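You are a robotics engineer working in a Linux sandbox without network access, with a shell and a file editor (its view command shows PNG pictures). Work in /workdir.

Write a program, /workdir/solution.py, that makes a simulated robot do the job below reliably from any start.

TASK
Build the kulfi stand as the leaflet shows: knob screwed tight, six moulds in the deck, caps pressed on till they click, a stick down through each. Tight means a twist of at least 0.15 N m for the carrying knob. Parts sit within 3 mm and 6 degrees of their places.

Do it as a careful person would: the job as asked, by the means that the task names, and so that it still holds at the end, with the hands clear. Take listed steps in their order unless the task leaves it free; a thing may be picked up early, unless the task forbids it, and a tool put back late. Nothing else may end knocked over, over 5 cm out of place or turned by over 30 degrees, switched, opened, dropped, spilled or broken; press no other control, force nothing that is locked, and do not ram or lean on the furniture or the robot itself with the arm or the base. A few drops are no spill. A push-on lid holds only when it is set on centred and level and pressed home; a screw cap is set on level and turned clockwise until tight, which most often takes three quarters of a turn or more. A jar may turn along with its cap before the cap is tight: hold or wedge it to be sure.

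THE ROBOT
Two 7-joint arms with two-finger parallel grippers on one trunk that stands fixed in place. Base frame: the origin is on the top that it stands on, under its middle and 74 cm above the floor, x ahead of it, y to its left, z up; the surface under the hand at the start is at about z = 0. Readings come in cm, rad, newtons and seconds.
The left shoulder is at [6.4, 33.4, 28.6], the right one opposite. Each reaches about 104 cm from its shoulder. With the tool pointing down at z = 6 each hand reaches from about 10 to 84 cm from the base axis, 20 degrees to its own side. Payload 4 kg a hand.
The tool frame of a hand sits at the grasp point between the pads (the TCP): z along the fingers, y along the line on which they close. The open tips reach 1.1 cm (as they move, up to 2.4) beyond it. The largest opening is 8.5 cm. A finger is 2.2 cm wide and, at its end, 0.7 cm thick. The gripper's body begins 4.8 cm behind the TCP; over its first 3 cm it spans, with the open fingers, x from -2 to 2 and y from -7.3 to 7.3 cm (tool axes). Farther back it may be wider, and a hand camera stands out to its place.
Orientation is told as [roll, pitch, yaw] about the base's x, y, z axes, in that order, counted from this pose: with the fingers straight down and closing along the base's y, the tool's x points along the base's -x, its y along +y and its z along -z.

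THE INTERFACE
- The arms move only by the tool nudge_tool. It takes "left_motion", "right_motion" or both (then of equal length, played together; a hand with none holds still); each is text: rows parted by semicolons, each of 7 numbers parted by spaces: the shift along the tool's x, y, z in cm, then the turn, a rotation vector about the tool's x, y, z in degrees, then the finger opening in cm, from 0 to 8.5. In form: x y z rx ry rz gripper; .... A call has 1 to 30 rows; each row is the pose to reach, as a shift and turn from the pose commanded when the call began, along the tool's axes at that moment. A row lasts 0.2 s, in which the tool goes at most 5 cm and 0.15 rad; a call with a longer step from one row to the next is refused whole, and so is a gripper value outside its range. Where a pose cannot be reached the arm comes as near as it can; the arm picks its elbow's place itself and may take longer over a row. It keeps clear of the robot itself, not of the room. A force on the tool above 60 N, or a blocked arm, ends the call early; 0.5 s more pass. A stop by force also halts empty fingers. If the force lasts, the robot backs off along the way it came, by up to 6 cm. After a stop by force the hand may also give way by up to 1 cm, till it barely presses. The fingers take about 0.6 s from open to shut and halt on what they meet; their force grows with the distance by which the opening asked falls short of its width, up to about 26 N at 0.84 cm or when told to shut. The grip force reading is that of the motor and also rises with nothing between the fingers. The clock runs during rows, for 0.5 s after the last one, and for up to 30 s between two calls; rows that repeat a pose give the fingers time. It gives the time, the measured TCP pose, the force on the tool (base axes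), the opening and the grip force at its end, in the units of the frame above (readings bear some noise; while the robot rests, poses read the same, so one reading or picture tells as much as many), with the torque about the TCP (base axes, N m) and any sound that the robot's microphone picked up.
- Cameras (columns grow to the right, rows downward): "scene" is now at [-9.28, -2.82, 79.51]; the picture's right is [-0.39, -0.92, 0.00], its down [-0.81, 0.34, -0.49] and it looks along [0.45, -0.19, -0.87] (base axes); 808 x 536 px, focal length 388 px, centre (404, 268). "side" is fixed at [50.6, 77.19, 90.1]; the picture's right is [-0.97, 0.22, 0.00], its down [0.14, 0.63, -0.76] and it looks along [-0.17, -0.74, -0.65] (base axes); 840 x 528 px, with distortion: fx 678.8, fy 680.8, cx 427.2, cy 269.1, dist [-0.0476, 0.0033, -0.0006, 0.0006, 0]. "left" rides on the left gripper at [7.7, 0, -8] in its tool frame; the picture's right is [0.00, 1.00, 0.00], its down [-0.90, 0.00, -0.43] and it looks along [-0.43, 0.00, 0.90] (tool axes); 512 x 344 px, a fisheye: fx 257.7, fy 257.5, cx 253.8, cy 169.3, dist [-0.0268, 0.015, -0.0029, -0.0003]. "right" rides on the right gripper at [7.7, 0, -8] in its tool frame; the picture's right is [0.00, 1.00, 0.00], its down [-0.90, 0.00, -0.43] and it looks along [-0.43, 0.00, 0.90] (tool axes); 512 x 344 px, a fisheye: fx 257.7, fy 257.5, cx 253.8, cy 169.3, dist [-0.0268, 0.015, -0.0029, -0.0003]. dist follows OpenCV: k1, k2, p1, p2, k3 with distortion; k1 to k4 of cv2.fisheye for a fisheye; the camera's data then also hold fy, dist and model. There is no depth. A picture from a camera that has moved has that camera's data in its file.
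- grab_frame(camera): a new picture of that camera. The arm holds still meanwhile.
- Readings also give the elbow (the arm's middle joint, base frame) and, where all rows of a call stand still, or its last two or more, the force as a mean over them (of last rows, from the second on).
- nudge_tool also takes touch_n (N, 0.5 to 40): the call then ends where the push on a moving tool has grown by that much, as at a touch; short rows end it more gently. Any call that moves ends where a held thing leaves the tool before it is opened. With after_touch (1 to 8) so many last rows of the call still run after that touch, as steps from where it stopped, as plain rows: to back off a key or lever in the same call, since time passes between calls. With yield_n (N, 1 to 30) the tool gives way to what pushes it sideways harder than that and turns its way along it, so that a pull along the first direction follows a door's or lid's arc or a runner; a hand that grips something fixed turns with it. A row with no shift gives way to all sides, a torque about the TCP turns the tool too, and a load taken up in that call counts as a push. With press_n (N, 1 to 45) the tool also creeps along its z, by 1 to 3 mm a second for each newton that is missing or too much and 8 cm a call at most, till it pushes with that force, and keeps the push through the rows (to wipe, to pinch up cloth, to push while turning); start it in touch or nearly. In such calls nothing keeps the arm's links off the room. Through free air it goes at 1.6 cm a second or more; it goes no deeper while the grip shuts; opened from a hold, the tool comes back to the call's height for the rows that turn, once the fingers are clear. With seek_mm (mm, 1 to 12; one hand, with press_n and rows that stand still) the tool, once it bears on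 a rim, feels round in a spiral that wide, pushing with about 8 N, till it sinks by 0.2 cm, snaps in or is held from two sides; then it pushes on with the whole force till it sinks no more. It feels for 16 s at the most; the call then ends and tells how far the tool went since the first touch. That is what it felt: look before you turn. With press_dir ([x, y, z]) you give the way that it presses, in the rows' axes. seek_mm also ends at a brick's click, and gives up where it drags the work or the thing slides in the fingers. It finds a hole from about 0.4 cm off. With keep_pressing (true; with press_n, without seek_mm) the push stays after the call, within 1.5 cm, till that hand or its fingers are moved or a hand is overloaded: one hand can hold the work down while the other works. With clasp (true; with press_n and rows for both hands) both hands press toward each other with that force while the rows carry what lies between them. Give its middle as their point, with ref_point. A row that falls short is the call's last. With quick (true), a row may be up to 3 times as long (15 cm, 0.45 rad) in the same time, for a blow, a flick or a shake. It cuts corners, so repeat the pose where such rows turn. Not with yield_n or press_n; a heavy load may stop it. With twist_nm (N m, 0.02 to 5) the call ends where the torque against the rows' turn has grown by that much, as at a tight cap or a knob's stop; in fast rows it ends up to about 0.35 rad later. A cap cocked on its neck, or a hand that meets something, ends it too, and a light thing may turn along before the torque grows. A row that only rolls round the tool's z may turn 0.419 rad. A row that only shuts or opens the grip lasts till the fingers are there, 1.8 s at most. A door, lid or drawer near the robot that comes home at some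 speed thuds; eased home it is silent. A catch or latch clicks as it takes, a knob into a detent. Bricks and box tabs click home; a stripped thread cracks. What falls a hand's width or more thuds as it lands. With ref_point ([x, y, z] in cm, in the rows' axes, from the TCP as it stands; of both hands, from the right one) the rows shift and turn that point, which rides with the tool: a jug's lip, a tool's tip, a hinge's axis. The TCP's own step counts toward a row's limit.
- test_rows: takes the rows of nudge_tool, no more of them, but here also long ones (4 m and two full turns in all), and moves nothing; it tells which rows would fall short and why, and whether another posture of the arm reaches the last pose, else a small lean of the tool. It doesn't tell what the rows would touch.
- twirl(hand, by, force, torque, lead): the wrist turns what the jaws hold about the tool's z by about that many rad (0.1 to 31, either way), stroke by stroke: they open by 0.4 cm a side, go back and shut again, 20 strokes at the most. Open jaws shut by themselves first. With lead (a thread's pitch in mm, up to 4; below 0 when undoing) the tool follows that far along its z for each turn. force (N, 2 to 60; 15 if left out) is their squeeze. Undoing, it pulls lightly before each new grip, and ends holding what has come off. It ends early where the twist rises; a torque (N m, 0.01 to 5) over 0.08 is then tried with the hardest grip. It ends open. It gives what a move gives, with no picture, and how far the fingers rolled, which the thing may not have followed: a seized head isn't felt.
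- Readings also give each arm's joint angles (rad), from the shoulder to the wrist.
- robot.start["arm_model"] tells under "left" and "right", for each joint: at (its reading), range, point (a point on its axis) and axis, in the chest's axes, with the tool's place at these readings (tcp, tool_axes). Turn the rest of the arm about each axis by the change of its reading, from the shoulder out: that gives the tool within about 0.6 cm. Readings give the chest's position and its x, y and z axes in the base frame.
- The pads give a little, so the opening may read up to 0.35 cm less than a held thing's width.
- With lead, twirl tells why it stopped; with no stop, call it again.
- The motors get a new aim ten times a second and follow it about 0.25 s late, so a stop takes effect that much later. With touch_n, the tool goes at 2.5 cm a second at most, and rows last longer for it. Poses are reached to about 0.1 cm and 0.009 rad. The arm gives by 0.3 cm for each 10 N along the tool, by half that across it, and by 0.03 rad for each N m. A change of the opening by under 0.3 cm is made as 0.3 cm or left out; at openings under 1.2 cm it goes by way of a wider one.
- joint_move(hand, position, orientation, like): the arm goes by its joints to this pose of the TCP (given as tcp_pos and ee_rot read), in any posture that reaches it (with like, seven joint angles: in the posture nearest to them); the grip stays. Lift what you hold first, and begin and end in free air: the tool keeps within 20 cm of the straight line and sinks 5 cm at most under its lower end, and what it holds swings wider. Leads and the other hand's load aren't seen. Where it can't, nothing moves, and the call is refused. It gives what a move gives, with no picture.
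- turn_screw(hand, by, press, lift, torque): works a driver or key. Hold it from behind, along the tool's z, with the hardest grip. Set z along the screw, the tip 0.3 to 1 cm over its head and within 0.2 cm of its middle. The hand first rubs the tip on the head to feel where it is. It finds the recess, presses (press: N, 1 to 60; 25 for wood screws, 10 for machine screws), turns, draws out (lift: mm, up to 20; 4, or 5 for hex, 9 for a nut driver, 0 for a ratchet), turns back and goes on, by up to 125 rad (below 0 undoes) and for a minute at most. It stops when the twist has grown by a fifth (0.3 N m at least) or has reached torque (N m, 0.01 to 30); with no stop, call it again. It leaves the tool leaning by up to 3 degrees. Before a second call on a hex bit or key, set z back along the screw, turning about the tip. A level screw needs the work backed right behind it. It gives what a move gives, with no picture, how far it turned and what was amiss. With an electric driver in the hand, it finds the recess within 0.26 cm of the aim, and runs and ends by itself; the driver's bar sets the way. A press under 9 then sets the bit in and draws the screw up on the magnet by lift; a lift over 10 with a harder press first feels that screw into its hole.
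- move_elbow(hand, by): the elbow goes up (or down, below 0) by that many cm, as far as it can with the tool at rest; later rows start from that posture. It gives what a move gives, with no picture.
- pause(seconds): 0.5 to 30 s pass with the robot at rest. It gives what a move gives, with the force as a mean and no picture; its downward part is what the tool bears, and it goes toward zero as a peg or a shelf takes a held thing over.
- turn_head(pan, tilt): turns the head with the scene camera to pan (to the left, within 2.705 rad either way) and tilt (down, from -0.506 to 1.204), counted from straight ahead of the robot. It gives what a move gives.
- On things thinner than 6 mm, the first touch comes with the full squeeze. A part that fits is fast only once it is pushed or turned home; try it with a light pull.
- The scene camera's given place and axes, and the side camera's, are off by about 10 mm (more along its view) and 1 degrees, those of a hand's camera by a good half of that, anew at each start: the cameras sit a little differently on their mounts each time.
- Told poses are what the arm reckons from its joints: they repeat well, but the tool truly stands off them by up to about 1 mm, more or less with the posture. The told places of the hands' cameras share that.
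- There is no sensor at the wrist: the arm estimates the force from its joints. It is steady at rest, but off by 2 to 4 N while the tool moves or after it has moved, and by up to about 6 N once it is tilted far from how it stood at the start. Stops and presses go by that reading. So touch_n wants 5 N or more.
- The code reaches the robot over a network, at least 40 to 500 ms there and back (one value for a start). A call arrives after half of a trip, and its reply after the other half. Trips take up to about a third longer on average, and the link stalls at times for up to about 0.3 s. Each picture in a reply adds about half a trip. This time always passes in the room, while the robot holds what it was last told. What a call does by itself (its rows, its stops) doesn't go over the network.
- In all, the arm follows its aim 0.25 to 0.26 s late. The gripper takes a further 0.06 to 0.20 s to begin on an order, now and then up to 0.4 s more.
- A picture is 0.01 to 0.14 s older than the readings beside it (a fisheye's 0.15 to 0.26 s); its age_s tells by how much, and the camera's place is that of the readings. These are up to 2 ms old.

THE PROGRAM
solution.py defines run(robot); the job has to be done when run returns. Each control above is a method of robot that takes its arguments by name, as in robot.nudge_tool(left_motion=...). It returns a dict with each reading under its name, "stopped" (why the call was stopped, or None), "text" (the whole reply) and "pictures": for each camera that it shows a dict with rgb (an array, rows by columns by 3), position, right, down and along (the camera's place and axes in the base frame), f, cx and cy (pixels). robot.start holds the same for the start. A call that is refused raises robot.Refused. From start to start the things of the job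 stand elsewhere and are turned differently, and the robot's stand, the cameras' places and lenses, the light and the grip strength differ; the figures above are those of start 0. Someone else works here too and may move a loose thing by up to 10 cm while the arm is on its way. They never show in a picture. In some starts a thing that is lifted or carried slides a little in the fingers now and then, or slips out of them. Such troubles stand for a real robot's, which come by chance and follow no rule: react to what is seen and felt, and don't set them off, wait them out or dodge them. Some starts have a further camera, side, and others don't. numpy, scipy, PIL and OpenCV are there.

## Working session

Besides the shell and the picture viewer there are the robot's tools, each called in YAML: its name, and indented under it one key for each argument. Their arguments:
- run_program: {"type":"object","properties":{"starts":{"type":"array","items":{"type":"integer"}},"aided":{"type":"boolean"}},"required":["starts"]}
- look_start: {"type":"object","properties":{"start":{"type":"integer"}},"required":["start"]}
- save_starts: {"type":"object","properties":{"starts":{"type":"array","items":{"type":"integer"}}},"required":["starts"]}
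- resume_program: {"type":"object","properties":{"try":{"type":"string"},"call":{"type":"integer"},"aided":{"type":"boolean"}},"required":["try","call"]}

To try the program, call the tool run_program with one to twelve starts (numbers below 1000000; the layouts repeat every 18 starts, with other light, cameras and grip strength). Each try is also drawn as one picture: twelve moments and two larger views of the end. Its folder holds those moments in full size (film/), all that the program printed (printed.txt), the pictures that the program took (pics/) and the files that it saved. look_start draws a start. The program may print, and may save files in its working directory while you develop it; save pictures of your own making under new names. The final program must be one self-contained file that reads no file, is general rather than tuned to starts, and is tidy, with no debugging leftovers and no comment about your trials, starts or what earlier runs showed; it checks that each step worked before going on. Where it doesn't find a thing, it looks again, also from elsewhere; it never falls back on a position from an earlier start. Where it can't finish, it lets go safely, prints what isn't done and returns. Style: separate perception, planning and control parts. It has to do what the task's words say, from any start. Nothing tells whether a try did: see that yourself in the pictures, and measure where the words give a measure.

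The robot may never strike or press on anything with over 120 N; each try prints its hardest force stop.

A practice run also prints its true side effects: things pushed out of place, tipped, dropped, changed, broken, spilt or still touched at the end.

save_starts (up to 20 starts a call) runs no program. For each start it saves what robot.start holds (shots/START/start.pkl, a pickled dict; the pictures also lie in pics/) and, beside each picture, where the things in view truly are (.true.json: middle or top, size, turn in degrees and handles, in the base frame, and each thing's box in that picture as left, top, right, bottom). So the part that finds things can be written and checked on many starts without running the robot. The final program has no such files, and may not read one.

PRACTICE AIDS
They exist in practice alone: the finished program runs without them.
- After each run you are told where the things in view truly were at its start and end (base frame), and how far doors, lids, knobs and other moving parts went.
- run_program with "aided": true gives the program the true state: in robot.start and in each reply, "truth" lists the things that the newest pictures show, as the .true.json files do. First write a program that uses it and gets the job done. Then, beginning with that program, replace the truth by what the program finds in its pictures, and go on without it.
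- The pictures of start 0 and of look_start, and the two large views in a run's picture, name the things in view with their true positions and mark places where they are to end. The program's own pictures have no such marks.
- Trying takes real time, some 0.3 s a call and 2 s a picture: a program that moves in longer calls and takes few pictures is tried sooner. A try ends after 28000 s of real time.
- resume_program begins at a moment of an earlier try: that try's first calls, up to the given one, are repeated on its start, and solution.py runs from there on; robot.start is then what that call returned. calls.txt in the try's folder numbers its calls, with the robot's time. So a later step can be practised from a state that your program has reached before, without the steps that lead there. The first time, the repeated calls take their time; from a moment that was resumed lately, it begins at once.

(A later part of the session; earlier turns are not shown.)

```bash
cd /workdir; cat src/e_plan.py
```

```text
# ======================================================================================
# Planning
# ======================================================================================

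SHOULDERS = {"right": np.array([6.0, -33.0, 28.58]), "left": np.array([6.0, 33.0, 28.58])}
INWARD = {"right": 1.0, "left": -1.0}
UPPER_ARM, FOREARM, HAND_LENGTH = 42.08, 31.43, 30.95
JOINT_LIMITS = np.array([2.6, 2.1, 3.0, 2.5, 2.6, 1.98, 2.8])

# The camera, the gripper's body and the wrist as balls: x, y, z in the tool frame and radius.
HAND_BALLS = np.array([(7.7, -1.0, -9.3, 2.7), (7.7, 1.0, -9.3, 2.7), (4.5, 0.0, -9.8, 3.0),
                       *((0.0, 0.0, z, 4.3) for z in (-11.0, -14.0, -17.0, -20.0)),
                       *((0.0, 0.0, z, 5.5) for z in (-24.0, -27.5, -31.0))])

# Poses round a shoulder: azimuth toward the other arm, radius, height, twist of the hand.
PARK = {"right": (-1.15, 35, 34, 0.0), "left": (-0.4, 35, 35, 0.0)}
HUBS = ((0.4, 40, 32, 0.0), (-0.5, 40, 32, 0.0))
SURVEYS = (
    (("left", ((0.0, 40, 32, 0.0), (0.3, 32, 26, -1.4), (0.7, 48, 32, 0.0), (0.8, 36, 26, 1.4), (1.05, 32, 30, 0.0))),
     ("right", ((-1.3, 36, 34, 0.0), (-0.73, 48, 32, 0.0), (-0.6, 36, 26, 1.4), (-0.1, 44, 32, 0.0),
                (0.15, 32, 26, -1.4), (0.6, 48, 32, 0.0), (0.75, 36, 26, 1.4), (1.0, 32, 30, 0.0)))),
    (("left", ((-0.2, 34, 28, -1.0), (0.2, 46, 30, 0.8), (0.6, 30, 28, 0.6), (1.0, 42, 28, -0.9))),
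     ("right", ((-1.1, 46, 30, -0.8), (-1.0, 28, 28, 0.0), (-0.45, 50, 30, -1.4), (-0.3, 28, 28, 0.0),
                (0.3, 44, 30, 1.0), (0.5, 28, 28, -0.3), (1.0, 42, 28, -0.9)))),
)


def joint_angles(hand, pose):
    """The arm's posture with the elbow straight over the line from shoulder to wrist."""
    wrist = pose.pos - HAND_LENGTH * pose.axes[:, 2] - SHOULDERS[hand]
    swing = np.arctan2(wrist[1], wrist[0])
    elbow = np.arccos(np.clip((wrist @ wrist - UPPER_ARM ** 2 - FOREARM ** 2) / (2 * UPPER_ARM * FOREARM), -1, 1))
    lift = np.arctan2(np.hypot(*wrist[:2]), wrist[2]) \
        - np.arctan2(FOREARM * np.sin(elbow), UPPER_ARM + FOREARM * np.cos(elbow))
    rest = Rotation.from_euler("ZY", [swing, lift + elbow]).as_matrix().T @ pose.axes @ np.diag([-1, -1, 1])
    roll = np.arctan2(rest[1, 2], rest[0, 2])
    rest = Rotation.from_euler("Z", -roll).as_matrix() @ rest
    bend, spin = np.arctan2(rest[0, 2], rest[2, 2]), np.arctan2(rest[1, 0], rest[1, 1])
    side = INWARD[hand]
    return np.array([side * swing, lift, 0.0, elbow, -side * roll, bend, -side * spin])


def reaches(hand, pose):
    """Whether the joints allow a pose, with the arm clear of the mast and of the other shoulder.

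    A wrist that is nearly straight can't bend sideways without spinning round,
    and an upper arm that stands straight up lets the elbow swing away under a leaning hand.
    """
    angles = joint_angles(hand, pose)
    shoulder = SHOULDERS[hand][:2]
    arm = np.linspace(shoulder, (pose.pos - HAND_LENGTH * pose.axes[:, 2])[:2], 20)
    return angles[3] > 0.35 and np.all(abs(angles) < JOINT_LIMITS) and (angles[5] > 0.25 or abs(angles[4]) < 0.6) \
        and (angles[1] > 0.12 or abs(pose.lean) < 0.8) \
        and np.linalg.norm(arm - MAST, axis=1).min() > 10.5 and distance(arm[-1], shoulder * [1, -1]) > 16.0


def azimuth(hand, xy):
    return float(np.arctan2(*(xy[:2] - SHOULDERS[hand][:2])[::-1]))


def to_polar(hand, pose):
    """Azimuth, radius, height, twist and lean of a pose round a shoulder."""
    swing = azimuth(hand, pose.pos)
    return np.array([swing, distance(pose.pos, SHOULDERS[hand]), pose.pos[2], wrap(pose.heading - swing), pose.lean])


def from_polar(hand, polar):
    swing, radius, z, twist, lean = polar
    return Pose.pointing(at_height(SHOULDERS[hand][:2] + radius * unit(swing), z), swing + twist, lean)


def station(hand, swing, radius, z, twist):
    return from_polar(hand, (INWARD[hand] * swing, radius, z, INWARD[hand] * twist, 0.0))


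def arc(hand, start, goal, bulge=0.0):
    """Poses from start to goal that swing round the shoulder, so the arm keeps its posture."""
    a, b = to_polar(hand, start), to_polar(hand, goal)
    swing, radius, z, twist, lean = b - a
    length = np.linalg.norm([swing * (max(a[1], b[1]) + bulge), abs(radius) + np.pi * bulge, z])
    count = int(max(length / 4.0, np.hypot(swing + twist, lean) / 0.13, abs(swing) / 0.13)) + 1
    return [from_polar(hand, a + (b - a) * share + [0, bulge * np.sin(np.pi * share), 0, 0, 0])
            for share in np.arange(1, count + 1) / count]


def as_balls(points):
    return np.column_stack([points, np.zeros(len(points))])


@cache
def hand_balls(opening):
    """Points all over the fingers, closest together at their tips, and balls for the rest of the hand."""
    fingers = np.vstack([box_points(box, 0.8 + 0.1 * abs(box[0][2])) for box in finger_boxes(opening)])
    return np.vstack([as_balls(fingers), HAND_BALLS])


@dataclass
class Grip:
    """How a part sits in the hand: its foot and its axis in the tool frame."""
    kind: Kind
    foot: np.ndarray
    axis: np.ndarray
    width: float
    yaw: float

    @staticmethod
    def on(thing, pose, width):
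        return Grip(thing.kind, pose.local(thing.point(0.0)), thing.axis @ pose.axes, width, thing.yaw - pose.heading)

    @staticmethod
    def usual(kind, lean=0.0):
        """The grip on an upright part. A leaning hand takes it near the lower corner of its pads."""
        tip, aside = tip_reach(kind.width), 0.7 if lean else 0.0
        pose = Pose.pointing((kind.grip - tip + (1.1 - aside) * abs(np.sin(lean))) * UP, 0.0, lean)
        return Grip.on(Thing(kind, np.zeros(2)), pose.shifted(-pose.axes @ [aside, 0.0, tip]), kind.width)

    def shut(self):
        """The grip once the pads have brought the part into line between them."""
        return replace(self, foot=self.foot * [1, 0, 1], axis=normed(self.axis * [1, 0, 1]))

    @property
    def opening(self):
        return round(max(self.kind.opening, self.width + 1.7), 1)

    @property
    def lean(self):
        """The hand's lean at which the part is upright."""
        return float(np.arctan2(self.axis[0], -self.axis[2]))

    def lean_for(self, tilt):
        """The least lean of the hand that gives the part a tilt."""
        return min(wrap(self.lean + tilt), wrap(self.lean - tilt), key=abs)

    def part(self, pose=Pose(np.zeros(3), np.eye(3))):
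        foot = pose.place(self.foot)
        return Thing(self.kind, foot[:2], pose.heading + self.yaw, foot[2], axis=pose.axes @ self.axis)

    def anchor(self, lean):
        """The point of the tool frame that lies under the part's middle, level with its lowest point."""
        pose = Pose.pointing(np.zeros(3), 0.0, lean)
        part = self.part(pose)
        return pose.local(at_height(part.middle[:2], part.hull()[:, 2].min()))

    def balls(self):
        return np.vstack([hand_balls(round(self.width, 1)), as_balls(self.part().hull())])

    def pinches(self):
        """Whether the part would be in the way of the open hand."""
        hull = self.part().hull()
        return any(((hull > low) & (hull < high)).all(axis=1).any() for low, high in finger_boxes(self.opening))


class Obstacles:
    """The known parts and the trunk as upright bodies, whatever isn't bare table as a steep hill, and a wall behind."""

    SLOPE, HILL_TOP = 2.5, 28.0

    def __init__(self, scene, ignored=()):
        self.ground = scene.ground
        self.drums = np.vstack([TRUNK] + [t.drums() for t in scene.things if t not in ignored and t.kind is not BLOCK])
        self.blocks = scene.loose(BLOCK)

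    def gaps(self, pose, balls):
        """The least distance from some balls to the table, the hills, the wall and each body near them."""
        points, radii = pose.place(balls[:, :3]), balls[:, 3]
        low, high = points.min(axis=0)[:2], points.max(axis=0)[:2]
        outside = np.maximum(low - self.drums[:, :2], self.drums[:, :2] - high).max(axis=1)
        drums = self.drums[outside - self.drums[:, 2] < 8.0]
        aside = np.linalg.norm(points[:, None, :2] - drums[:, :2], axis=2) - drums[:, 2]
        aside = np.column_stack([aside, *(block.gap_to(points[:, :2]) - 0.1 for block in self.blocks)])
        above = points[:, 2:] - np.append(drums[:, 3], [BLOCK.height] * len(self.blocks))
        to_bodies = np.hypot(np.maximum(aside, 0), np.maximum(above, 0)) + np.minimum(np.maximum(aside, above), 0)
        to_slope = (self.SLOPE * self.ground.room_at(points[:, :2]) + points[:, 2]) / np.hypot(self.SLOPE, 1)
        to_hills, to_wall = np.maximum(to_slope, points[:, 2] - self.HILL_TOP), self.ground.far_edge - 2.0 - points[:, 0]
        return (np.column_stack([points[:, 2], to_hills, to_wall, to_bodies]) - radii[:, None]).min(axis=0)

    def crowding(self, pose, opening, least=0.3):
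        """A cost for how near the open hand comes to things; infinite if it is nearer than least."""
        to_table, to_hills, *others = self.gaps(pose, hand_balls(opening))
        if min(to_table, to_hills + 1.3, *others) < least:
            return np.inf
        return (np.maximum(2.5 - np.array([to_hills, *others]), 0) ** 2).sum()


@dataclass
class Choice:
    cost: float
    hand: str
    pose: Pose
    grip: Grip
    clear: Pose = None   # where to draw the part before it is lifted

    def is_like(self, hand, pose, angle):
        return self.hand == hand and distance(self.pose.pos, pose.pos) < 1.0 and np.linalg.norm(self.pose.turn_to(pose)) < angle


@dataclass
class Transfer:
    """How to fetch a part. With a stopover it is set down there to be gripped anew."""
    cost: float
    thing: Thing
    grasp: Choice
    stopover: Choice = None


@dataclass
class Push:
    """A level stroke of the shut fingertips: behind a part or, to drag it, on top of it."""
    thing: Thing
    start: Choice
    shift: np.ndarray
    drag: bool


def cheapest(options):
    return min(filter(None, options), key=lambda option: option.cost, default=None)


class Planner:
    LEANS = (-0.2, -0.35, -0.5, -0.65)
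    DETOUR = 4.0

    def __init__(self, scene):
        self.scene = scene
        self.refused = []

    def allows(self, hand, pose):
        """Whether the arm reaches a pose with its wrist clear of the wall."""
        return reaches(hand, pose) and pose.place([0, 0, -HAND_LENGTH])[0] < self.scene.ground.far_edge - 11.0

    def refuse(self, choice):
        self.refused.append(choice)

    def can_work(self, hand, pose, lift=12.0):
        """Whether a hand may go down to a pose and rise from it again."""
        return self.allows(hand, pose) and reaches(hand, pose.raised(lift)) \
            and not any(choice.is_like(hand, pose, 0.25) for choice in self.refused)

    def hold(self, hand, grip, xy, z, lean=None, twist=0.0, keen=False, ignored=()):
        """The roomiest pose that has a gripped part over xy with its lowest point at z, or None.

        Unless the hand's lean is given, the part is upright.
        """
        below = [t for t in self.scene.things if distance(t.xy, xy) < 1.0]
        obstacles = Obstacles(self.scene, [*below, *ignored])
        lean = grip.lean if lean is None else lean
        anchor, choices = grip.anchor(lean), []
        for turn in np.arange(-3.0, 3.1, 0.2):
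            pose = Pose.pointing(at_height(xy, z), azimuth(hand, xy) + turn, lean)
            pose = pose.shifted(-pose.axes @ anchor)
            if self.can_work(hand, pose, 17.0 if grip.kind is STICK else 12.0):
                cost = obstacles.crowding(pose, grip.opening) + 0.1 * turn ** 2 + 3 * abs(lean)
                choices.append(Choice(cost + (20 if keen else 0.15) * abs(turn - twist), hand, pose, grip))
        return cheapest(choice for choice in choices if choice.cost < np.inf)

    def placers(self, kind, site):
        return [hand for hand in HANDS if self.hold(hand, Grip.usual(kind), site, HOME[kind])]

    def transfer(self, things, site, hand_at_work):
        """The easiest way to bring one of some like, upright things to a site on the stand."""
        kind = things[0].kind
        placers = self.placers(kind, site)

        def toll(hand, *places):
            stretch = max(distance(xy, SHOULDERS[hand]) for xy in places)
            return max(stretch - 58, 0) + 3 * (hand != hand_at_work) + 2 * (hand != "right")

        plans = []
        for thing, hand in product(things, placers):
            grasp = self.hold(hand, Grip.usual(kind), thing.xy, thing.foot)
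            if grasp:
                cost = grasp.cost + toll(hand, thing.xy, site) + 0.02 * distance(thing.xy, site)
                plans.append(Transfer(cost, thing, grasp))
        if kind not in (DECK, STICK) and all(plan.cost > self.DETOUR for plan in plans):
            for thing, hand in product(things, HANDS):
                grasp = cheapest(self.hold(hand, Grip.usual(kind, lean), thing.xy, thing.foot) for lean in (0, *self.LEANS))
                if grasp and (grasp.pose.lean < -0.1 or hand not in placers or toll(hand, site) > 6):
                    for down in islice(self.stopovers(thing, grasp, site), 1):
                        cost = self.DETOUR + grasp.cost + down.cost + toll(hand, thing.xy)
                        plans.append(Transfer(cost, thing, grasp, down))
        return cheapest(plans)

    def stopovers(self, thing, grasp, site, lean=None):
        """Poses that set a grasped thing down on a bare spot from which it can be brought to the site, best first."""
        hand, kind, upright = grasp.hand, thing.kind, lean is None
        placers = self.placers(kind, site) or [hand]
        placer = min(placers, key=lambda other: distance(site, SHOULDERS[other]) + 10 * (other != hand))
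        spots = self.scene.ground.xy[::3, ::3].reshape(-1, 2)
        room = np.min([self.scene.ground.room_at(spots) - 2] +
                      [t.gap_to(spots) for t in self.scene.things if t is not thing], axis=0)
        room -= kind.radius if upright else max(kind.radius, kind.length / 2)
        cost = 0.03 * (np.linalg.norm(spots - thing.xy, axis=1) + np.linalg.norm(spots - site, axis=1)) \
            + 0.3 * np.maximum(7 - room, 0) ** 2
        spans = {other: np.linalg.norm(spots - SHOULDERS[other][:2], axis=1) for other in HANDS}
        usable = np.flatnonzero((room > 2.0) & (abs(spans[placer] - 43) < 14) & (spans[hand] < 60))
        twist = to_polar(hand, grasp.pose)[3]
        for i in sorted(usable, key=lambda i: cost[i])[:25]:
            down = self.hold(hand, grasp.grip, spots[i], 0.0 if upright else 0.5, lean, twist, ignored=[thing])
            if down and self.hold(placer, Grip.usual(kind), spots[i], 0.0, ignored=[thing]) \
                    and self.route(hand, grasp.pose.raised(3.0), down.pose.raised(3.0), grasp.grip.balls(), [thing]):
                yield down

    def route(self, hand, start, goal, balls, ignored=()):
        """Up, round the shoulder and down again, as low as leaves room for the hand's balls; or None."""
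        obstacles = Obstacles(self.scene, ignored)
        best, best_gap = None, 0.0
        levelling = (False, True) if max(abs(start.lean), abs(goal.lean)) > 0.1 else (False,)
        heights = np.arange(min(start.pos[2], goal.pos[2]), 44.0, 1.5)
        for level, bulge, cruise in product(levelling, (0.0, 5.0, 10.0), heights):
            rise, fall = (pose.at(z=max(pose.pos[2], cruise)) for pose in (start, goal))
            across = arc(hand, rise.levelled(), fall.levelled(), bulge) if level else arc(hand, rise, fall, bulge)
            if level:
                across = rise.line_to(rise.levelled()) + across + fall.levelled().line_to(fall)
            gap = 2.5
            for pose in [rise] + across:
                gap = min(gap, obstacles.gaps(pose, balls).min())
                if gap <= best_gap:
                    break
            if gap > best_gap and all(self.allows(hand, pose) for pose in across[2:]):
                best, best_gap = start.line_to(rise) + across + fall.line_to(goal, 3.0), gap + 0.3
            if best_gap > 2.5:
                break
        return best

    def way(self, hand, start, goal, balls):
        """The route to a goal or, if there is none, two routes that meet out in the open; or None."""
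        if direct := self.route(hand, start, goal, balls):
            return direct
        for hub in (station(hand, *place) for place in HUBS):
            legs = self.route(hand, start, hub, balls), self.route(hand, hub, goal, balls)
            if all(legs):
                return legs[0] + legs[1]
        return None

    def lookout(self, hand, xy, z, twist, back=0.0):
        """The pose over a place, or back from it on the camera's side, if that is in reach and has room."""
        heading = azimuth(hand, xy) + twist
        pose = Pose.pointing(at_height(xy + back * unit(heading), z), heading)
        return pose if self.allows(hand, pose) and Obstacles(self.scene).gaps(pose, hand_balls(8.5)).min() > 1.5 else None

    def lookouts(self, hand, xy, spots):
        return list(filter(None, (self.lookout(hand, xy, *spot) for spot in spots)))

    def round_trip(self, hand, xy):
        """Poses from which the camera sees a place from all sides."""
        sides = [self.lookouts(hand, xy, [(z, twist, back) for back in (9.0, 3.0, -5.0) for z in (20.0, 26.0, 32.0)])[:1]
                 for twist in (-2.3, -1.15, 0.0, 1.15, 2.3)]
        return [pose for side in sides for pose in side]


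class Rescuer:
    """Plans how to get a fallen part upright again."""

    HEIGHTS = {KNOB: (1.55,), MOULD: (5.0, 6.5, 3.0), CAP: (0.5, 1.6), STICK: (12.4, 11.2, 13.0, 9.0, 6.8)}
    RESTING = {KNOB: np.pi / 2, MOULD: 1.46, CAP: np.pi, STICK: np.pi / 2}
    BITES = (1.3, 0.8, 0.45, 0.22)
    LEANS = (0.0, 0.25, -0.25, 0.5, -0.5, 0.75)
    TOPPLES = 1.05   # a cap that is let go with less tilt than this falls upright

    def __init__(self, planner):
        self.planner, self.scene = planner, planner.scene
        self.failed = []

    @staticmethod
    def fingertips_at(point, heading, lean, opening):
        """The pose that has the fingertips at a point, or the pads' lower corner if the hand leans."""
        pose, corner = Pose.pointing(point, heading, lean), 1.1 * abs(np.sin(lean))
        return pose.shifted((corner - tip_reach(opening)) * pose.axes[:, 2] + corner * (1 + np.cos(lean)) * UP)

    def grasps(self, thing, ignored=()):
        """The ways to grip a fallen part across its axis, easiest first."""
        kind, grasps = thing.kind, []
        obstacles = Obstacles(self.scene, [thing, *ignored])
        tip = thing.point(kind.length)
        ends = [thing, Thing(kind, tip[:2], foot=tip[2], axis=-thing.axis)] if kind is STICK else [thing]
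        headings = np.arctan2(thing.axis[1], thing.axis[0]) + np.arange(16) * np.pi / 8
        headings = headings[abs(unit(headings + np.pi / 2) @ thing.axis[:2]) < 0.25]
        leans = (*self.LEANS, 1.25) if kind is CAP else self.LEANS
        for part, height, heading, lean in product(ends, self.HEIGHTS[kind], headings, leans):
            width = 2 * (kind.radius_at(height) if height < kind.length else kind.tiers[-1][0])
            touching = self.fingertips_at(part.point(height), heading, lean, width)
            hands = [hand for hand in HANDS if self.planner.can_work(hand, touching)]
            for bite in self.BITES if hands else ():
                pose = touching.raised(-bite)
                grip = Grip.on(part, pose, width)
                cost = obstacles.crowding(pose, grip.opening, 0.02)
                if cost < np.inf and not grip.pinches():
                    cost = 0.3 * cost + 3 * abs(lean) - 2 * bite + 0.5 * self.HEIGHTS[kind].index(height)
                    way = self.way_out(part, pose)
                    if all(obstacles.crowding(step, round(width, 1), 0.02) < np.inf for step in way):
                        grasps += [Choice(cost + self.toll(hand, pose), hand, pose, grip.shut(), way[-1] if way else None)
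                                   for hand in hands if all(self.planner.can_work(hand, step) for step in way[-1:])]
                    break
        return sorted(grasps, key=lambda grasp: grasp.cost + 2 * abs(grasp.grip.lean))

    def toll(self, hand, pose):
        """A cost for stretching, and for doing again what has failed."""
        return 0.03 * distance(pose.pos, SHOULDERS[hand]) + 4 * sum(choice.is_like(hand, pose, 0.4) for choice in self.failed)

    def way_out(self, part, pose):
        """Poses that draw a part, gripped at a pose, level from under the stand's overhangs; none if it lies free."""
        roofs = [t for t in self.scene.things if t.built and t.kind in (DECK, MOULD, CAP)]
        hull, way = part.hull(), []
        if part.kind is STICK:
            outward = normed(part.axis * (1 - UP))
        else:
            outward = normed(at_height(part.middle[:2] - roofs[0].xy, 0.0)) if roofs else UP
        while any(((np.linalg.norm(hull[:, :2] - t.xy, axis=1) < t.kind.radius + 0.2 * bool(way))
                   & (hull[:, 2] < t.top[2] - 1.0)).any() for t in roofs) and len(way) < 16:
            hull = hull + 1.5 * outward
            way.append(pose.shifted(1.5 * (len(way) + 1) * outward + 0.3 * UP))
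        return way

    def righting(self, thing, grasps, site):
        """A grasp with which a stick can go straight into its cap, or another part be stood on the table."""
        tried = set()
        for grasp in grasps:
            hand, grip = grasp.hand, grasp.grip
            lean = float(np.clip(grip.lean, -0.85, 1.65))
            if thing.kind is STICK:
                home = self.planner.hold(hand, grip, site, HOME[STICK], ignored=[thing])
                if home and home.pose.place([0, 0, 2.0])[2] > ENTRY[STICK] + 1.4 and self.planner.route(
                        hand, grasp.pose.raised(3.0), home.pose.raised(16.5), grip.balls(), [thing]):
                    return Transfer(grasp.cost, thing, grasp)
            elif abs(grip.lean - lean) < (self.TOPPLES if thing.kind is CAP else 0.01) and (hand, round(lean, 1)) not in tried:
                tried.add((hand, round(lean, 1)))
                for down in self.planner.stopovers(thing, grasp, site, None if lean == grip.lean else lean):
                    return Transfer(grasp.cost, thing, grasp, down)
        return None

    def layings(self, thing, grasp, site):
        """Poses that put a grasped part on the table without righting it."""
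        lean = grasp.grip.lean_for(self.RESTING.get(thing.kind, 0.0))
        yield from self.planner.stopovers(thing, grasp, site, float(np.clip(lean, -0.6, 1.0)))

    def plan(self, thing, site):
        """Rights the part if that can be done from where it lies; if not, lays it where it can. None if neither works."""
        grasps = self.grasps(thing)
        if plan := self.righting(thing, grasps, site):
            return plan
        for grasp in sorted(grasps, key=lambda grasp: grasp.cost)[:3]:
            for down in islice(self.layings(thing, grasp, site), 0, None, 3):
                laid = grasp.grip.part(down.pose.raised(-0.5))
                if self.righting(laid, self.grasps(laid, [thing]), site):
                    return Transfer(grasp.cost, thing, grasp, down)
        return None

    def openness(self, thing, others):
        """How freely a fallen part lies: the room round the best place to grip it, less what it runs into."""
        def room_at(points):
            gaps = [t.gap_to(points) for t in others] + [np.linalg.norm(points - drum[:2], axis=1) - drum[2] for drum in TRUNK]
            return np.min([self.scene.ground.room_at(points), *gaps], axis=0)

        places = thing.point(np.array([1.0, 12.5] if thing.kind is STICK else [0.6 * thing.kind.length]))[:, :2]
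        spans = np.linalg.norm(places[:, None] - [shoulder[:2] for shoulder in SHOULDERS.values()], axis=2)
        stretch = np.maximum(abs(spans - 38) - 18, 0).min(axis=1)
        return (np.minimum(room_at(places), 10.0) - stretch).max() + 3 * min(room_at(thing.hull()[:, :2]).min() - 0.3, 0.0)

    @staticmethod
    def pushed(thing, height, shift):
        """Where a part ends that is pushed at some height of its axis; off its middle, it turns as it slides."""
        length, across = thing.kind.length, normed(np.cross(UP, thing.axis))
        lever, sideways = height - length / 2, (shift @ across) * across
        share = 1 / (lever ** 2 + length ** 2 / 12)
        return stray(thing.kind, thing.middle + shift - lever ** 2 * share * sideways, normed(thing.axis + lever * share * sideways))

    def strokes(self, thing):
        """Ways to shift a part: the height on its axis that is touched, the shift, and whether it is dragged.

        A part on its side would roll under the fingertips, so it is only dragged lengthwise.
        """
        length, along = thing.kind.length, np.arctan2(thing.axis[1], thing.axis[0])
        if abs(thing.axis[2]) > 0.9:
            ways = list(product([length / 2], np.arange(16) * np.pi / 8, (False, True)))
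        else:
            ways = [(0.0, 0.0, False), (length, np.pi, False), (0.7, np.pi, True), (length - 0.7, 0.0, True)]
            shares = (0.12, 0.5, 0.88) if length > 5.0 else (0.5,)
            ways += product(length * np.array(shares), np.pi / 2 * np.array([-1.3, -1, -0.7, 0.7, 1, 1.3]), [False])
        return [(height, at_height(far * unit(along + turn), 0.0), drag) for (height, turn, drag), far in product(ways, (3.5, 7.0, 10.0))
                if thing.point(height)[2] < thing.kind.radius + 1.5 and (far < 10.0 or turn % np.pi == 0)]

    def push(self, thing):
        """A stroke that brings a fallen part farther out into the open, or None."""
        others, strokes = [t for t in self.scene.things if t is not thing], self.strokes(thing)
        now = self.openness(thing, others)
        gains = [self.openness(self.pushed(thing, height, shift), others) - now for height, shift, _ in strokes]
        pushes = (self.stroke(thing, *strokes[i]) for i in np.argsort(gains)[::-1] if gains[i] > 0.8)
        return next(filter(None, pushes), None)

    def beginnings(self, thing, height, way, drag):
        """Poses from which to make a stroke, each with how far it stands back from the part."""
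        contact, kind = thing.point(height), thing.kind
        turns = np.arctan2(way[1], way[0]) + np.arange(0, 32, 1 if drag else 2) * np.pi / 16
        if drag:
            contact[2] = thing.hull()[:, 2].max() if abs(thing.axis[2]) > 0.9 else contact[2] + kind.radius_at(height)
            for lean, heading in product(self.LEANS[:3], turns):
                pose = Pose.pointing(contact, heading, lean)
                if lean == 0 or abs(pose.axes[:, 1] @ thing.axis) < 0.95:
                    yield pose.shifted(pose.axes @ [1.1 * np.sign(lean), 0.0, -tip_reach(0.0)]), 0.0
        else:
            behind = at_height(contact[:2], 0.15) - (0.9 + kind.radius_at(height) * (0 < height < kind.length)) * way
            for lean, back, heading in product(self.LEANS, (0.4, 1.0, 2.2), turns):
                yield self.fingertips_at(behind - back * way, heading, lean, 0.0), back

    def stroke(self, thing, height, shift, drag):
        """How to make a stroke, if there is room for a hand at its start and along its way; else None."""
        beside = Obstacles(self.scene, [thing])
        first = beside if drag else Obstacles(self.scene)
        for start, back in self.beginnings(thing, height, normed(shift), drag):
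            whole = shift + back * normed(shift)
            if first.crowding(start, 0.0, -0.1) < np.inf and \
                    all(beside.crowding(start.shifted(share * whole), 0.0, -0.1) < np.inf for share in (1.0, 0.5, 0.25, 0.75)):
                for hand in sorted(HANDS, key=lambda hand: distance(start.pos, SHOULDERS[hand])):
                    if self.planner.can_work(hand, start) and self.planner.can_work(hand, start.shifted(whole)):
                        return Push(thing, Choice(0.0, hand, start, None), whole, drag)
        return None
```

```bash
cd /workdir; cat src/d_scene.py src/c_stray.py
```

```text
@dataclass(eq=False)
class Thing:
    """A part where it is thought to be. Its riders go along when it moves."""
    kind: Kind
    xy: np.ndarray
    yaw: float = 0.0
    foot: float = 0.0
    built: bool = False
    merit: float = 0.0
    riders: list = field(default_factory=list)
    axis: np.ndarray = field(default_factory=UP.copy)
    astray: bool = False

    def point(self, height):
        """The point of its axis at a height over its foot."""
        return at_height(self.xy, self.foot) + np.multiply.outer(height, self.axis)

    @property
    def top(self):
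        """The middle of the outline's upper edge."""
        return self.point(self.kind.high)

    @property
    def middle(self):
        return self.point(self.kind.length / 2)

    @property
    def tilt(self):
        return float(np.arccos(np.clip(self.axis[2], -1, 1)))

    def holes(self):
        """The places on it that take a further part."""
        if self.kind is BLOCK:
            return self.xy + turned(BLOCK_HOLES, self.yaw)
        return self.xy + hole_offsets(self.yaw) if self.kind is DECK else self.xy[None]

    def free_holes(self):
        return [xy for xy in self.holes() if all(distance(xy, rider.xy) > 2.0 for rider in self.riders)]

    def move(self, xy, turn=0.0):
        for rider in self.riders:
            rider.move(xy + turned(rider.xy - self.xy, turn))
        self.xy, self.yaw = xy, self.yaw + turn

    def take(self, sightings):
        """Moves to where some sightings agree that it is."""
        weight = np.array([s.error for s in sightings]) ** -2
        period = np.pi if self.kind is BLOCK else np.pi / 3
        turn = np.average([wrap(s.yaw - self.yaw, period) for s in sightings], weights=weight)
        self.move(np.average([s.xy for s in sightings], axis=0, weights=weight),
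                  turn if self.kind in (BLOCK, DECK) else 0.0)

    def seen_in(self, view, slack=0.4):
        """The sighting of this thing about where it is thought to be, or None."""
        turns = np.linspace(-0.32, 0.32, 9) if self.kind is DECK else [0.0]
        fits = [fit_outline(view, self.kind, self.xy, self.foot, self.yaw + turn, slack) for turn in turns]
        fits = [fit for fit in fits if fit and fit.good and distance(fit.xy, self.xy) < 1.5 * slack]
        return max(fits, key=lambda fit: fit.support, default=None)

    def gone_from(self, view):
        """Whether the view shows bare table where this thing should be."""
        spots = self.xy + 0.6 * self.kind.radius * unit(np.arange(12) * np.pi / 6)
        colours, valid = view.sample(at_height(spots, self.top[2])[None])
        return (is_table(colours) & valid).mean() > 0.4

    def drums(self):
        """Rows of x, y, radius and top of upright drums that together fill a round thing."""
        if self.tilt > 0.15:
            heights = np.linspace(0, self.kind.height, int(self.kind.height) + 1)
            radii = self.kind.radius_at(heights)
            x, y, z = self.point(heights).T
            return np.column_stack([x, y, np.maximum(radii, 0.6), z + radii * np.hypot(*self.axis[:2])])
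        return np.array([(*self.xy, radius, self.foot + top) for radius, top in self.kind.tiers])

    def gap_to(self, xy):
        """How far places of the table are from its outline; below 0 inside it."""
        if self.kind is BLOCK:
            beyond = abs(turned(xy - self.xy, -self.yaw)) - BLOCK_HALF
            return np.linalg.norm(np.maximum(beyond, 0), axis=-1) + np.minimum(beyond.max(axis=-1), 0)
        drums = self.drums()
        return (np.linalg.norm(np.asarray(xy)[..., None, :] - drums[:, :2], axis=-1) - drums[:, 2]).min(axis=-1)

    def hull(self):
        """Points round the thing."""
        if self.kind is BLOCK:
            corners = self.xy + turned(BLOCK_HALF * list(product((-1, 1), repeat=2)), self.yaw)
            return np.vstack([at_height(corners, z) for z in (0.0, BLOCK.height)])
        ring = unit(np.arange(16) * np.pi / 8) @ np.linalg.svd([self.axis])[2][1:]
        drums = [(self.kind.radius_at(z), z) for z in np.linspace(0, self.kind.length, int(self.kind.length / 2) + 2)]
        return np.vstack([self.point(z) + radius * ring for radius, z in drums + list(self.kind.tiers[1:])])


def stray(kind, middle, axis):
    """A part that has fallen. Ends that are nearly down on the table are taken to lie on it."""
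    heights = np.array([0.0, kind.length])
    ends = middle + np.outer(heights - kind.length / 2, axis)
    if kind is CAP:
        ends[:, 2] -= min(ends[0, 2], 0.0)
    else:
        resting = kind.radius_at(heights) * np.hypot(*axis[:2])
        ends[:, 2] = np.where(ends[:, 2] < resting + (0.9 if kind is MOULD else 0.35), resting, ends[:, 2])
    thing = Thing(kind, ends[0, :2], foot=ends[0, 2], axis=normed(ends[1] - ends[0]), astray=True)
    return Thing(kind, middle[:2]) if kind in (CAP, KNOB) and thing.tilt < 0.3 and thing.foot < 0.3 else thing


def grouped(sightings):
    groups = []
    for sighting in sorted(sightings, key=lambda s: s.error):
        near = [g for g in groups if g[0].kind is sighting.kind and distance(g[0].xy, sighting.xy) < 2.0]
        if near:
            near[0].append(sighting)
        else:
            groups.append([sighting])
    return groups


def agreeing(thing, views):
    """The sightings of a thing, if most of the views that should show it do. Sets its merit."""
    fits = [fit_outline(view, thing.kind, thing.xy, thing.foot, thing.yaw, 0.4)
            for view in views if view.covers(thing.top)]
    fits = [fit for fit in fits if fit and fit.seen > 0.6]
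    good = [fit for fit in fits if fit.good and distance(fit.xy, thing.xy) < 3 * fit.error + 0.2]
    thing.merit = sum(fit.support for fit in good) / (len(fits) + 1)
    return good if len(good) >= max(2, 0.4 * len(fits)) else []


class Ground:
    """Where bare table has been seen, on a grid of 1 cm."""

    CORNER, SHAPE = np.array([-15.0, -115.0]), (105, 200)

    def __init__(self):
        self.xy = self.CORNER + np.moveaxis(np.indices(self.SHAPE), 0, -1)
        self.votes, self.looks = np.zeros(self.SHAPE), np.zeros(self.SHAPE)
        self.under_parts = np.zeros(self.SHAPE, bool)
        self.room = np.full(self.SHAPE, -20.0)
        self.far_edge = np.inf

    def add(self, views, things):
        for view in views:
            eye = view.lens.pose.pos
            colours, valid = view.sample(at_height(self.xy, 0.0))
            valid &= np.linalg.norm(self.xy - eye[:2], axis=2) < 1.3 * eye[2]
            self.votes += valid & is_table(colours)
            self.looks += valid
        for thing in things:
            self.under_parts |= thing.gap_to(self.xy) < 1.5
        bare = (self.votes > 0.2 * self.looks) | self.under_parts
        bare = cv2.medianBlur(bare.astype(np.uint8), 3) > 0
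        self.room = np.where(bare, distance_transform_edt(bare) - 0.5, 0.5 - distance_transform_edt(~bare))
        self.far_edge = np.percentile((self.xy[..., 0] * bare).max(axis=0)[bare.any(axis=0)], 90)

    def bare_in(self, view):
        """The part of a picture in which nothing but table and parts should show."""
        mask = np.zeros_like(view.valid)
        for ring in cv2.findContours((self.room > 1.0).astype(np.uint8), cv2.RETR_EXTERNAL, cv2.CHAIN_APPROX_NONE)[0]:
            edge = at_height(self.CORNER + ring[:, 0, ::-1], 0.0)
            cv2.fillPoly(mask, [view.lens.project(edge).astype(np.int32)], 1)
        for x, y, radius, _ in TRUNK:
            view.lens.paint(mask, box_points(((x - radius, y - radius, 0), (x + radius, y + radius, 22)), 5.0))
        return mask

    def room_at(self, xy):
        """The distance to the edge of the bare table; below 0 beyond it."""
        return map_coordinates(self.room, (xy - self.CORNER).T, order=1, mode="nearest")


class Scene:
    """What is known of the table: the parts on it and the bare places."""

    SOUGHT = (DECK, BASE, BLOCK, MOULD, CAP, KNOB)

    def __init__(self):
        self.things = []
        self.ground = Ground()
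        self.groups = []
        self.at_first = [], []   # the views of the first survey and the parts as they stood in them

    def loose(self, kind):
        return [t for t in self.things if t.kind is kind and not t.built]

    def built(self, kind):
        return [t for t in self.things if t.kind is kind and t.built]

    def missing(self):
        return [kind for kind in (*self.SOUGHT, STICK) if len(self.loose(kind) + self.built(kind)) < kind.count]

    def has_room_for(self, kind, xy, instead_of=None):
        """Whether a thing of this kind could stand at xy without being inside another."""
        core = 0.7 * min(kind.radius, 4.0)
        return all(t.gap_to(xy) > core for t in self.things if t is not instead_of and t.kind is not STICK)

    def calibrate(self, views, groups):
        for eye in dict.fromkeys(view.lens.eye for view in views):
            eye.calibrate(self.groups + groups)

    def candidates(self, kind, views, foot=0.0):
        """The upright things of a kind on which some views agree, with their sightings, best first."""
        found = []
        for group in grouped(s for view in views for s in find(view, kind, view.middle, 32, foot)):
            thing = Thing(kind, group[0].xy, group[0].yaw, foot)
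            thing.take(group)
            if sightings := agreeing(thing, views):
                found.append((thing, sightings))
        return sorted(found, key=lambda pair: -pair[0].merit)

    def discover(self, kind, views):
        """Adds the missing things of a kind that stand on the table in some views; returns them with their sightings."""
        kept = []
        for thing, sightings in self.candidates(kind, views):
            if kind in self.missing() and self.has_room_for(kind, thing.xy) and not self.is_foreign(thing):
                self.things.append(thing)
                kept.append((thing, sightings))
        return kept

    def is_foreign(self, thing):
        """Whether a thing stands where earlier surveys saw neither bare table nor a part."""
        return bool(self.at_first[0]) and self.ground.room_at(thing.xy[None])[0] < 0.0

    def chart(self, views):
        """Finds all loose parts anew in the views of a survey."""
        rough = grouped(s for view in views for kind in (MOULD, CAP) for s in find(view, kind, view.middle, 32))
        self.calibrate(views, rough)
        known = {t.kind: t for t in self.loose(BLOCK) + self.loose(BASE)}
        self.things = [t for t in self.things if t.built or t.kind is STICK and not t.astray]
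        kept = [pair for kind in self.SOUGHT for pair in self.discover(kind, views)]
        self.calibrate(views, [sightings for _, sightings in kept])
        for thing, sightings in kept:
            if thing.kind in known:
                self.things[self.things.index(thing)] = thing = known[thing.kind]
            thing.take(sightings)
        if not self.loose(STICK) and not self.built(STICK):
            for block in self.loose(BLOCK):
                for xy in block.free_holes():
                    self.add(Thing(STICK, xy, foot=STICK_FOOT), block)
        self.ground.add(views, self.things)
        if not self.at_first[0] and not self.missing():
            self.at_first = views, [replace(thing) for thing in self.things]
        return [sightings for _, sightings in kept]

    def refine(self, views):
        """Learns a camera's mount, and the places of the parts, from several close views."""
        found = [(t, agreeing(t, views)) for t in self.things if t.kind is not STICK and not t.astray]
        found = [(thing, sightings) for thing, sightings in found if sightings]
        self.groups += [sightings for _, sightings in found]
        self.calibrate(views, [])
        for thing, sightings in found:
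            thing.take(sightings)

    def find_again(self, thing, view):
        """Looks round a thing's place for one like it that isn't known yet, and takes that for it."""
        if thing.built:
            return self.find_stand(view) and (thing.kind is DECK or self.confirm(thing, view))
        found = [s for s in find(view, thing.kind, thing.xy, 13.0, thing.foot)
                 if thing.kind is DECK or self.has_room_for(thing.kind, s.xy, instead_of=thing)]
        if found:
            thing.take([min(found, key=lambda s: distance(s.xy, thing.xy))])
        return bool(found)

    def find_stand(self, view):
        """Follows the stand by the moulds and caps on it, and if they are too few, by its deck."""
        deck = self.built(DECK)[0]
        tops = [t for t in self.built(MOULD) if not t.riders] + self.built(CAP)
        found = [s for kind in (MOULD, CAP) for s in find(view, kind, deck.xy, 18.0, HOME[kind])]

        def matches(move):
            places = move[0] + turned([t.xy - deck.xy for t in tops], move[1])
            return sum(max(1 - distance(s.xy, xy), 0) for t, xy in zip(tops, places) for s in found if s.kind is t.kind)

        moves = [(s.xy - turned(t.xy - deck.xy, turn), turn)
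                 for t, s, turn in product(tops, found, np.linspace(-0.52, 0.52, 27)) if s.kind is t.kind]
        move = max(moves, key=matches, default=None)
        if move and matches(move) > 2.2:
            deck.move(*move)
            return True
        found = find(view, DECK, deck.xy, 13.0, deck.foot)
        if found:
            deck.take(found[:1])
        return bool(found)

    def refresh(self, view):
        """Follows loose parts that have been moved since they were last seen."""
        for thing in self.things:
            if thing.kind is not STICK and not thing.built and not thing.astray and view.covers(thing.top) \
                    and thing.gone_from(view) and not thing.seen_in(view):
                self.find_again(thing, view)

    def confirm(self, thing, view):
        """Whether a view shows a thing about in its place. The place is put right by it."""
        if thing.kind is STICK:
            others = [t for t in self.things if t is not thing]
            return Trail(STICK, [view], others, self.ground).stick_stands(at_height(thing.xy, ENTRY[STICK]))
        fit = thing.seen_in(view)
        if fit:
            thing.take([fit])
        return bool(fit)

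    def recognise(self, kind, views):
        """Looks for a missing part that is upright: on the table, back in the block, or on the stand."""
        if kind is STICK:
            trail = Trail(STICK, views, self.things, self.ground)
            for holder in self.loose(BLOCK) + self.built(CAP):
                for xy in holder.free_holes():
                    if trail.stick_stands(at_height(xy, holder.foot + holder.kind.height)):
                        foot = HOME[STICK] if holder.built else STICK_FOOT
                        return self.add(Thing(STICK, xy, foot=foot, built=holder.built), holder)
        for deck in self.built(DECK) if kind is MOULD else []:
            for xy in deck.free_holes():
                mould = Thing(MOULD, xy, foot=HOME[MOULD], built=True)
                if agreeing(mould, views):
                    return self.add(mould, deck)
        if kind in (DECK, MOULD):
            for thing, _ in self.discover(kind, views):
                return thing
        for shelf in self.built(DECK) + self.loose(BLOCK) if kind in (MOULD, KNOB) else []:
            for thing, _ in self.candidates(kind, views, shelf.top[2]):
                if shelf.gap_to(thing.xy) < 0.0 and thing.merit > 0.58:
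                    return self.add(replace(thing, astray=True))
        return None

    def track(self, kind, views, centre=(0.0, 0.0), reach=np.inf):
        """The fallen part of a kind that some views show within reach of centre, or None."""
        if kind not in Trail.LOOKALIKES:
            return None
        spots = Ground.CORNER + 0.4 * np.indices([int(size / 0.4) for size in Ground.SHAPE]).reshape(2, -1).T
        spots = spots[(self.ground.room_at(spots) > -1.0) & (np.linalg.norm(spots - centre, axis=1) < reach)]
        points = np.vstack([at_height(spots, z) for z in np.arange(0.3, 13.0, 0.4)])
        trail = Trail(kind, views, self.things, self.ground)
        cloud = points[trail.shows(points)]
        fit = trail.follow(cloud[~Trail(kind, *self.at_first, self.ground).shows(cloud)])
        if fit and kind is KNOB:
            knob = Thing(KNOB, trail.settle(fit[1], True)[1][:2])
            fit = trail.settle(fit[1], on_end=agreeing(knob, views) and knob.merit > 0.58)
        return stray(kind, *fit[1:]) if fit and fit[0] > (0.4 if kind is STICK else 0.45) else None

    def add(self, thing, onto=None):
        self.things.append(thing)
        if onto:
            onto.riders.append(thing)
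        return thing

    def remove(self, thing):
        self.things.remove(thing)
        for other in self.things:
            if thing in other.riders:
                other.riders.remove(thing)


def ramp(values, low, high):
    """-1 at low and beyond, 1 at high and beyond."""
    return np.clip(2 * (values - low) / (high - low) - 1, -1, 1)


def likeness(kind, colours):
    """From -1 to 1: how well colours suit a stick, a cap, the knob or a lying mould."""
    warm, red = warmth(colours), np.log((colours[..., 0] + 0.05) / (colours[..., 1] + 0.05))
    if kind is STICK:
        return np.minimum(ramp(warm, 0.42, 0.66), ramp(maximum_filter(red, 3), 0.7, 0.55))
    if kind is CAP:
        return np.minimum(ramp(warm, 0.7, 1.1), ramp(red, 0.45, 0.65))
    if kind is KNOB:
        shade = np.log(colours.mean(axis=-1) + 0.05) - 2.5 * np.clip(warm, 0, 0.3)
        return np.minimum(ramp(shade, -0.6, -0.95), ramp(warm, 0.7, 0.5))
    return np.minimum(ramp(warm, 0.1, 0.28), ramp(warm, 0.8, 0.6))


class Trail:
    """Where some views show the colour of a kind, leaving out what known things account for or may hide."""

    INSET = {STICK: 0.0, CAP: 0.05, KNOB: 0.05, MOULD: 0.25}   # the flanks of a mould mirror the table
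    GREY = (BASE, DECK, KNOB, MOULD)
    LOOKALIKES = {STICK: (STICK, BLOCK), CAP: (CAP, BLOCK), MOULD: GREY, KNOB: GREY}

    def __init__(self, kind, views, known, ground):
        self.kind, self.lenses = kind, [view.lens for view in views]
        self.maps = []
        hulls = sorted(((thing.kind, thing.hull()) for thing in known), key=lambda pair: pair[1][:, 2].max())
        for view in views:
            seen, cover = view.valid.copy(), np.full(view.valid.shape, -np.inf, np.float32)
            for other, hull in hulls:
                view.lens.paint(cover, hull, np.percentile(hull[:, 2], 90) - 0.3, 1)
                if other in self.LOOKALIKES[kind]:
                    view.lens.paint(seen, hull, 0, 3)
            if kind is MOULD:
                seen &= ground.bare_in(view)
            red = view.image[..., 0] + 0.02
            specks = 1 - red / cv2.morphologyEx(red, cv2.MORPH_CLOSE, np.ones((11, 11), np.uint8))
            self.maps.append(np.dstack([likeness(kind, view.image) * seen, cover, specks]))

    def read(self, k, points):
        """What view k shows at some points: the likeness, the height of a known thing, and how dark a speck."""
        columns, rows = np.moveaxis(self.lenses[k].project(points).round().astype(int), -1, 0)
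        height, width, _ = self.maps[k].shape
        return np.moveaxis(self.maps[k][rows.clip(0, height - 1), columns.clip(0, width - 1)], -1, 0)

    def votes(self, k, points):
        """From -1 to 1: whether view k has the colour at some points; 0 where it can't tell."""
        like, cover, _ = self.read(k, points)
        return np.where(points[..., 2] < cover, np.maximum(like, 0), like)

    def shows(self, points):
        """For each point, whether it has the colour in most of the views that show it."""
        balance, open_points = np.zeros(len(points)), np.arange(len(points))
        for k in range(len(self.lenses)):
            votes = self.votes(k, points[open_points])
            balance[open_points] += votes + np.minimum(votes, 0)
            open_points = open_points[balance[open_points] > -3.0]
        return balance > 1.5

    def silhouettes(self, eye, middles, axes):
        """For many poses: points of the outline seen from the eye, their normals, and the length that each stands for."""
        kind, axes = self.kind, axes[:, None]
        sight = normed(middles - eye)[:, None]
        side = normed(np.cross(axes, sight) + 1e-9)
        ahead, facing = np.cross(sight, side), (axes * sight).sum(axis=2, keepdims=True)
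        bulge = np.cross(side, axes) * -np.sign(facing)
        heights = (np.arange(0.5, 1.5 * kind.length) / np.ceil(1.5 * kind.length - 0.5) * kind.length)[:, None]
        points, normals, lengths = [], [], []
        for sign, end in ((-1, 0.0), (1, kind.length)):
            points.append((heights - kind.length / 2) * axes + sign * kind.radius_at(heights) * side)
            normals.append(sign * side + 0 * heights)
            lengths.append(np.sqrt(1.0001 - facing ** 2) * kind.length / len(heights) + 0 * heights)
            count = int(4 * kind.radius_at(end))
            across, out = unit(np.arange(0.5, count) * np.pi / count).T[..., None]
            points.append(sign * kind.length / 2 * axes + kind.radius_at(end) * (across * side + sign * out * bulge))
            tangent = across * abs(facing) * side + sign * out * ahead
            normals.append(normed(tangent))
            lengths.append(np.linalg.norm(tangent, axis=2, keepdims=True) * kind.radius_at(end) * np.pi / count)
        points, normals = middles[:, None] + np.hstack(points), np.hstack(normals)
        return points - self.INSET[kind] * normals, normals, np.hstack(lengths)[..., 0]

    def score(self, middles, axes):
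        """For many poses: near 1 where the colour fills the outline and ends at it.

        A mould more likely lies than stands, and a cap more likely is level than not.
        The ends of a cap or of the knob are told apart by where the dark hole shows.
        """
        total, shown = np.zeros(len(middles)), np.zeros(len(middles))
        for k, lens in enumerate(self.lenses):
            eye = lens.pose.pos
            points, normals, lengths = self.silhouettes(eye, middles, axes)
            shares = lengths / lengths.sum(axis=1, keepdims=True) / 2
            for reach in (0.2, 0.6):
                inside = self.votes(k, points - min(reach, self.kind.radius) * normals)
                outside = self.votes(k, points + reach * normals)
                total += (shares * (2 * inside - outside) / 3).sum(axis=1)
                shown += (shares * (inside != 0)).sum(axis=1)
            if self.kind is MOULD:
                total -= 0.2 * axes[:, 2] ** 2
            facing = (normed(eye - middles) * axes).sum(axis=1)
            if self.kind is CAP:
                total += 0.4 * self.read(k, middles + np.where(facing > 0, 1.4, 0.35)[:, None] * axes)[2]
                total -= 0.05 * np.hypot(axes[:, 0], axes[:, 1])
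            if self.kind is KNOB:
                total += 0.6 * np.clip(-2 * facing, 0, 1) * (self.read(k, middles - 1.35 * axes)[2] - 0.2)
        return total / (0.7 * shown + 0.3 * len(self.lenses))

    def follow(self, cloud):
        """The pose in a cloud of points that suits the views best, as its score, middle and axis; or None."""
        kind, random = self.kind, np.random.default_rng(0)
        if len(cloud) < 8:
            return None
        pairs = cloud[random.integers(len(cloud), size=(2, 60000))]
        spans = np.linalg.norm(pairs[0] - pairs[1], axis=1) / max(kind.length, 2 * kind.radius)
        pairs = pairs[:, np.argsort(np.maximum(abs(spans - 0.65), 0.35), kind="stable")[:1500]]
        middles, axes = pairs.mean(axis=0), normed(pairs[0] - pairs[1] + 1e-6)
        if kind in (CAP, KNOB):
            axes = normed(random.normal(size=axes.shape) * [1, 1, 6])
        for spread in np.geomspace(0.6, 0.03, 24):
            best = np.argsort(-self.score(middles, axes))[:max(int(60 * spread), 8)]
            parents = np.resize(best, 240)
            noise = spread * random.normal(size=(240, 7)) * (np.arange(240) >= len(best))[:, None]
            middles = middles[parents] + noise[:, :3] + 0.25 * kind.length * noise[:, 3:4] * axes[parents]
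            axes = normed(axes[parents] + 2.5 * noise[:, 4:] / max(kind.length, 2 * kind.radius))
            axes[-16:] *= -1
        return self.best_of(middles, axes)

    def best_of(self, middles, axes):
        scores = self.score(middles, axes)
        best = scores.argmax()
        return scores[best], middles[best], axes[best]

    def settle(self, middle, on_end):
        """The best pose near a middle of a squat part that stands on either end, or else lies on its side."""
        axes = np.array([UP, -UP]) if on_end else at_height(unit(np.arange(24) * np.pi / 12), 0.0)
        middles = at_height(middle[:2] + np.array(list(product(np.linspace(-0.5, 0.5, 11), repeat=2))), self.kind.radius)
        return self.best_of(np.repeat(middles, len(axes), axis=0), np.tile(axes, (len(middles), 1)))

    def stick_stands(self, hole):
        """Whether a stick rises from a hole, straight or a little askew."""
        slants = at_height(list(product(np.linspace(-0.06, 0.06, 5), repeat=2)), 1.0)
        points = hole + slants[:, None] * np.linspace(0.1, 0.95, 12)[:, None] * (STICK_TOP - hole[2])
        votes = np.hstack([self.read(k, points)[0] for k in range(len(self.lenses))])
        return (votes.sum(axis=1) / ((votes != 0).sum(axis=1) + 4)).max() > 0.25
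```

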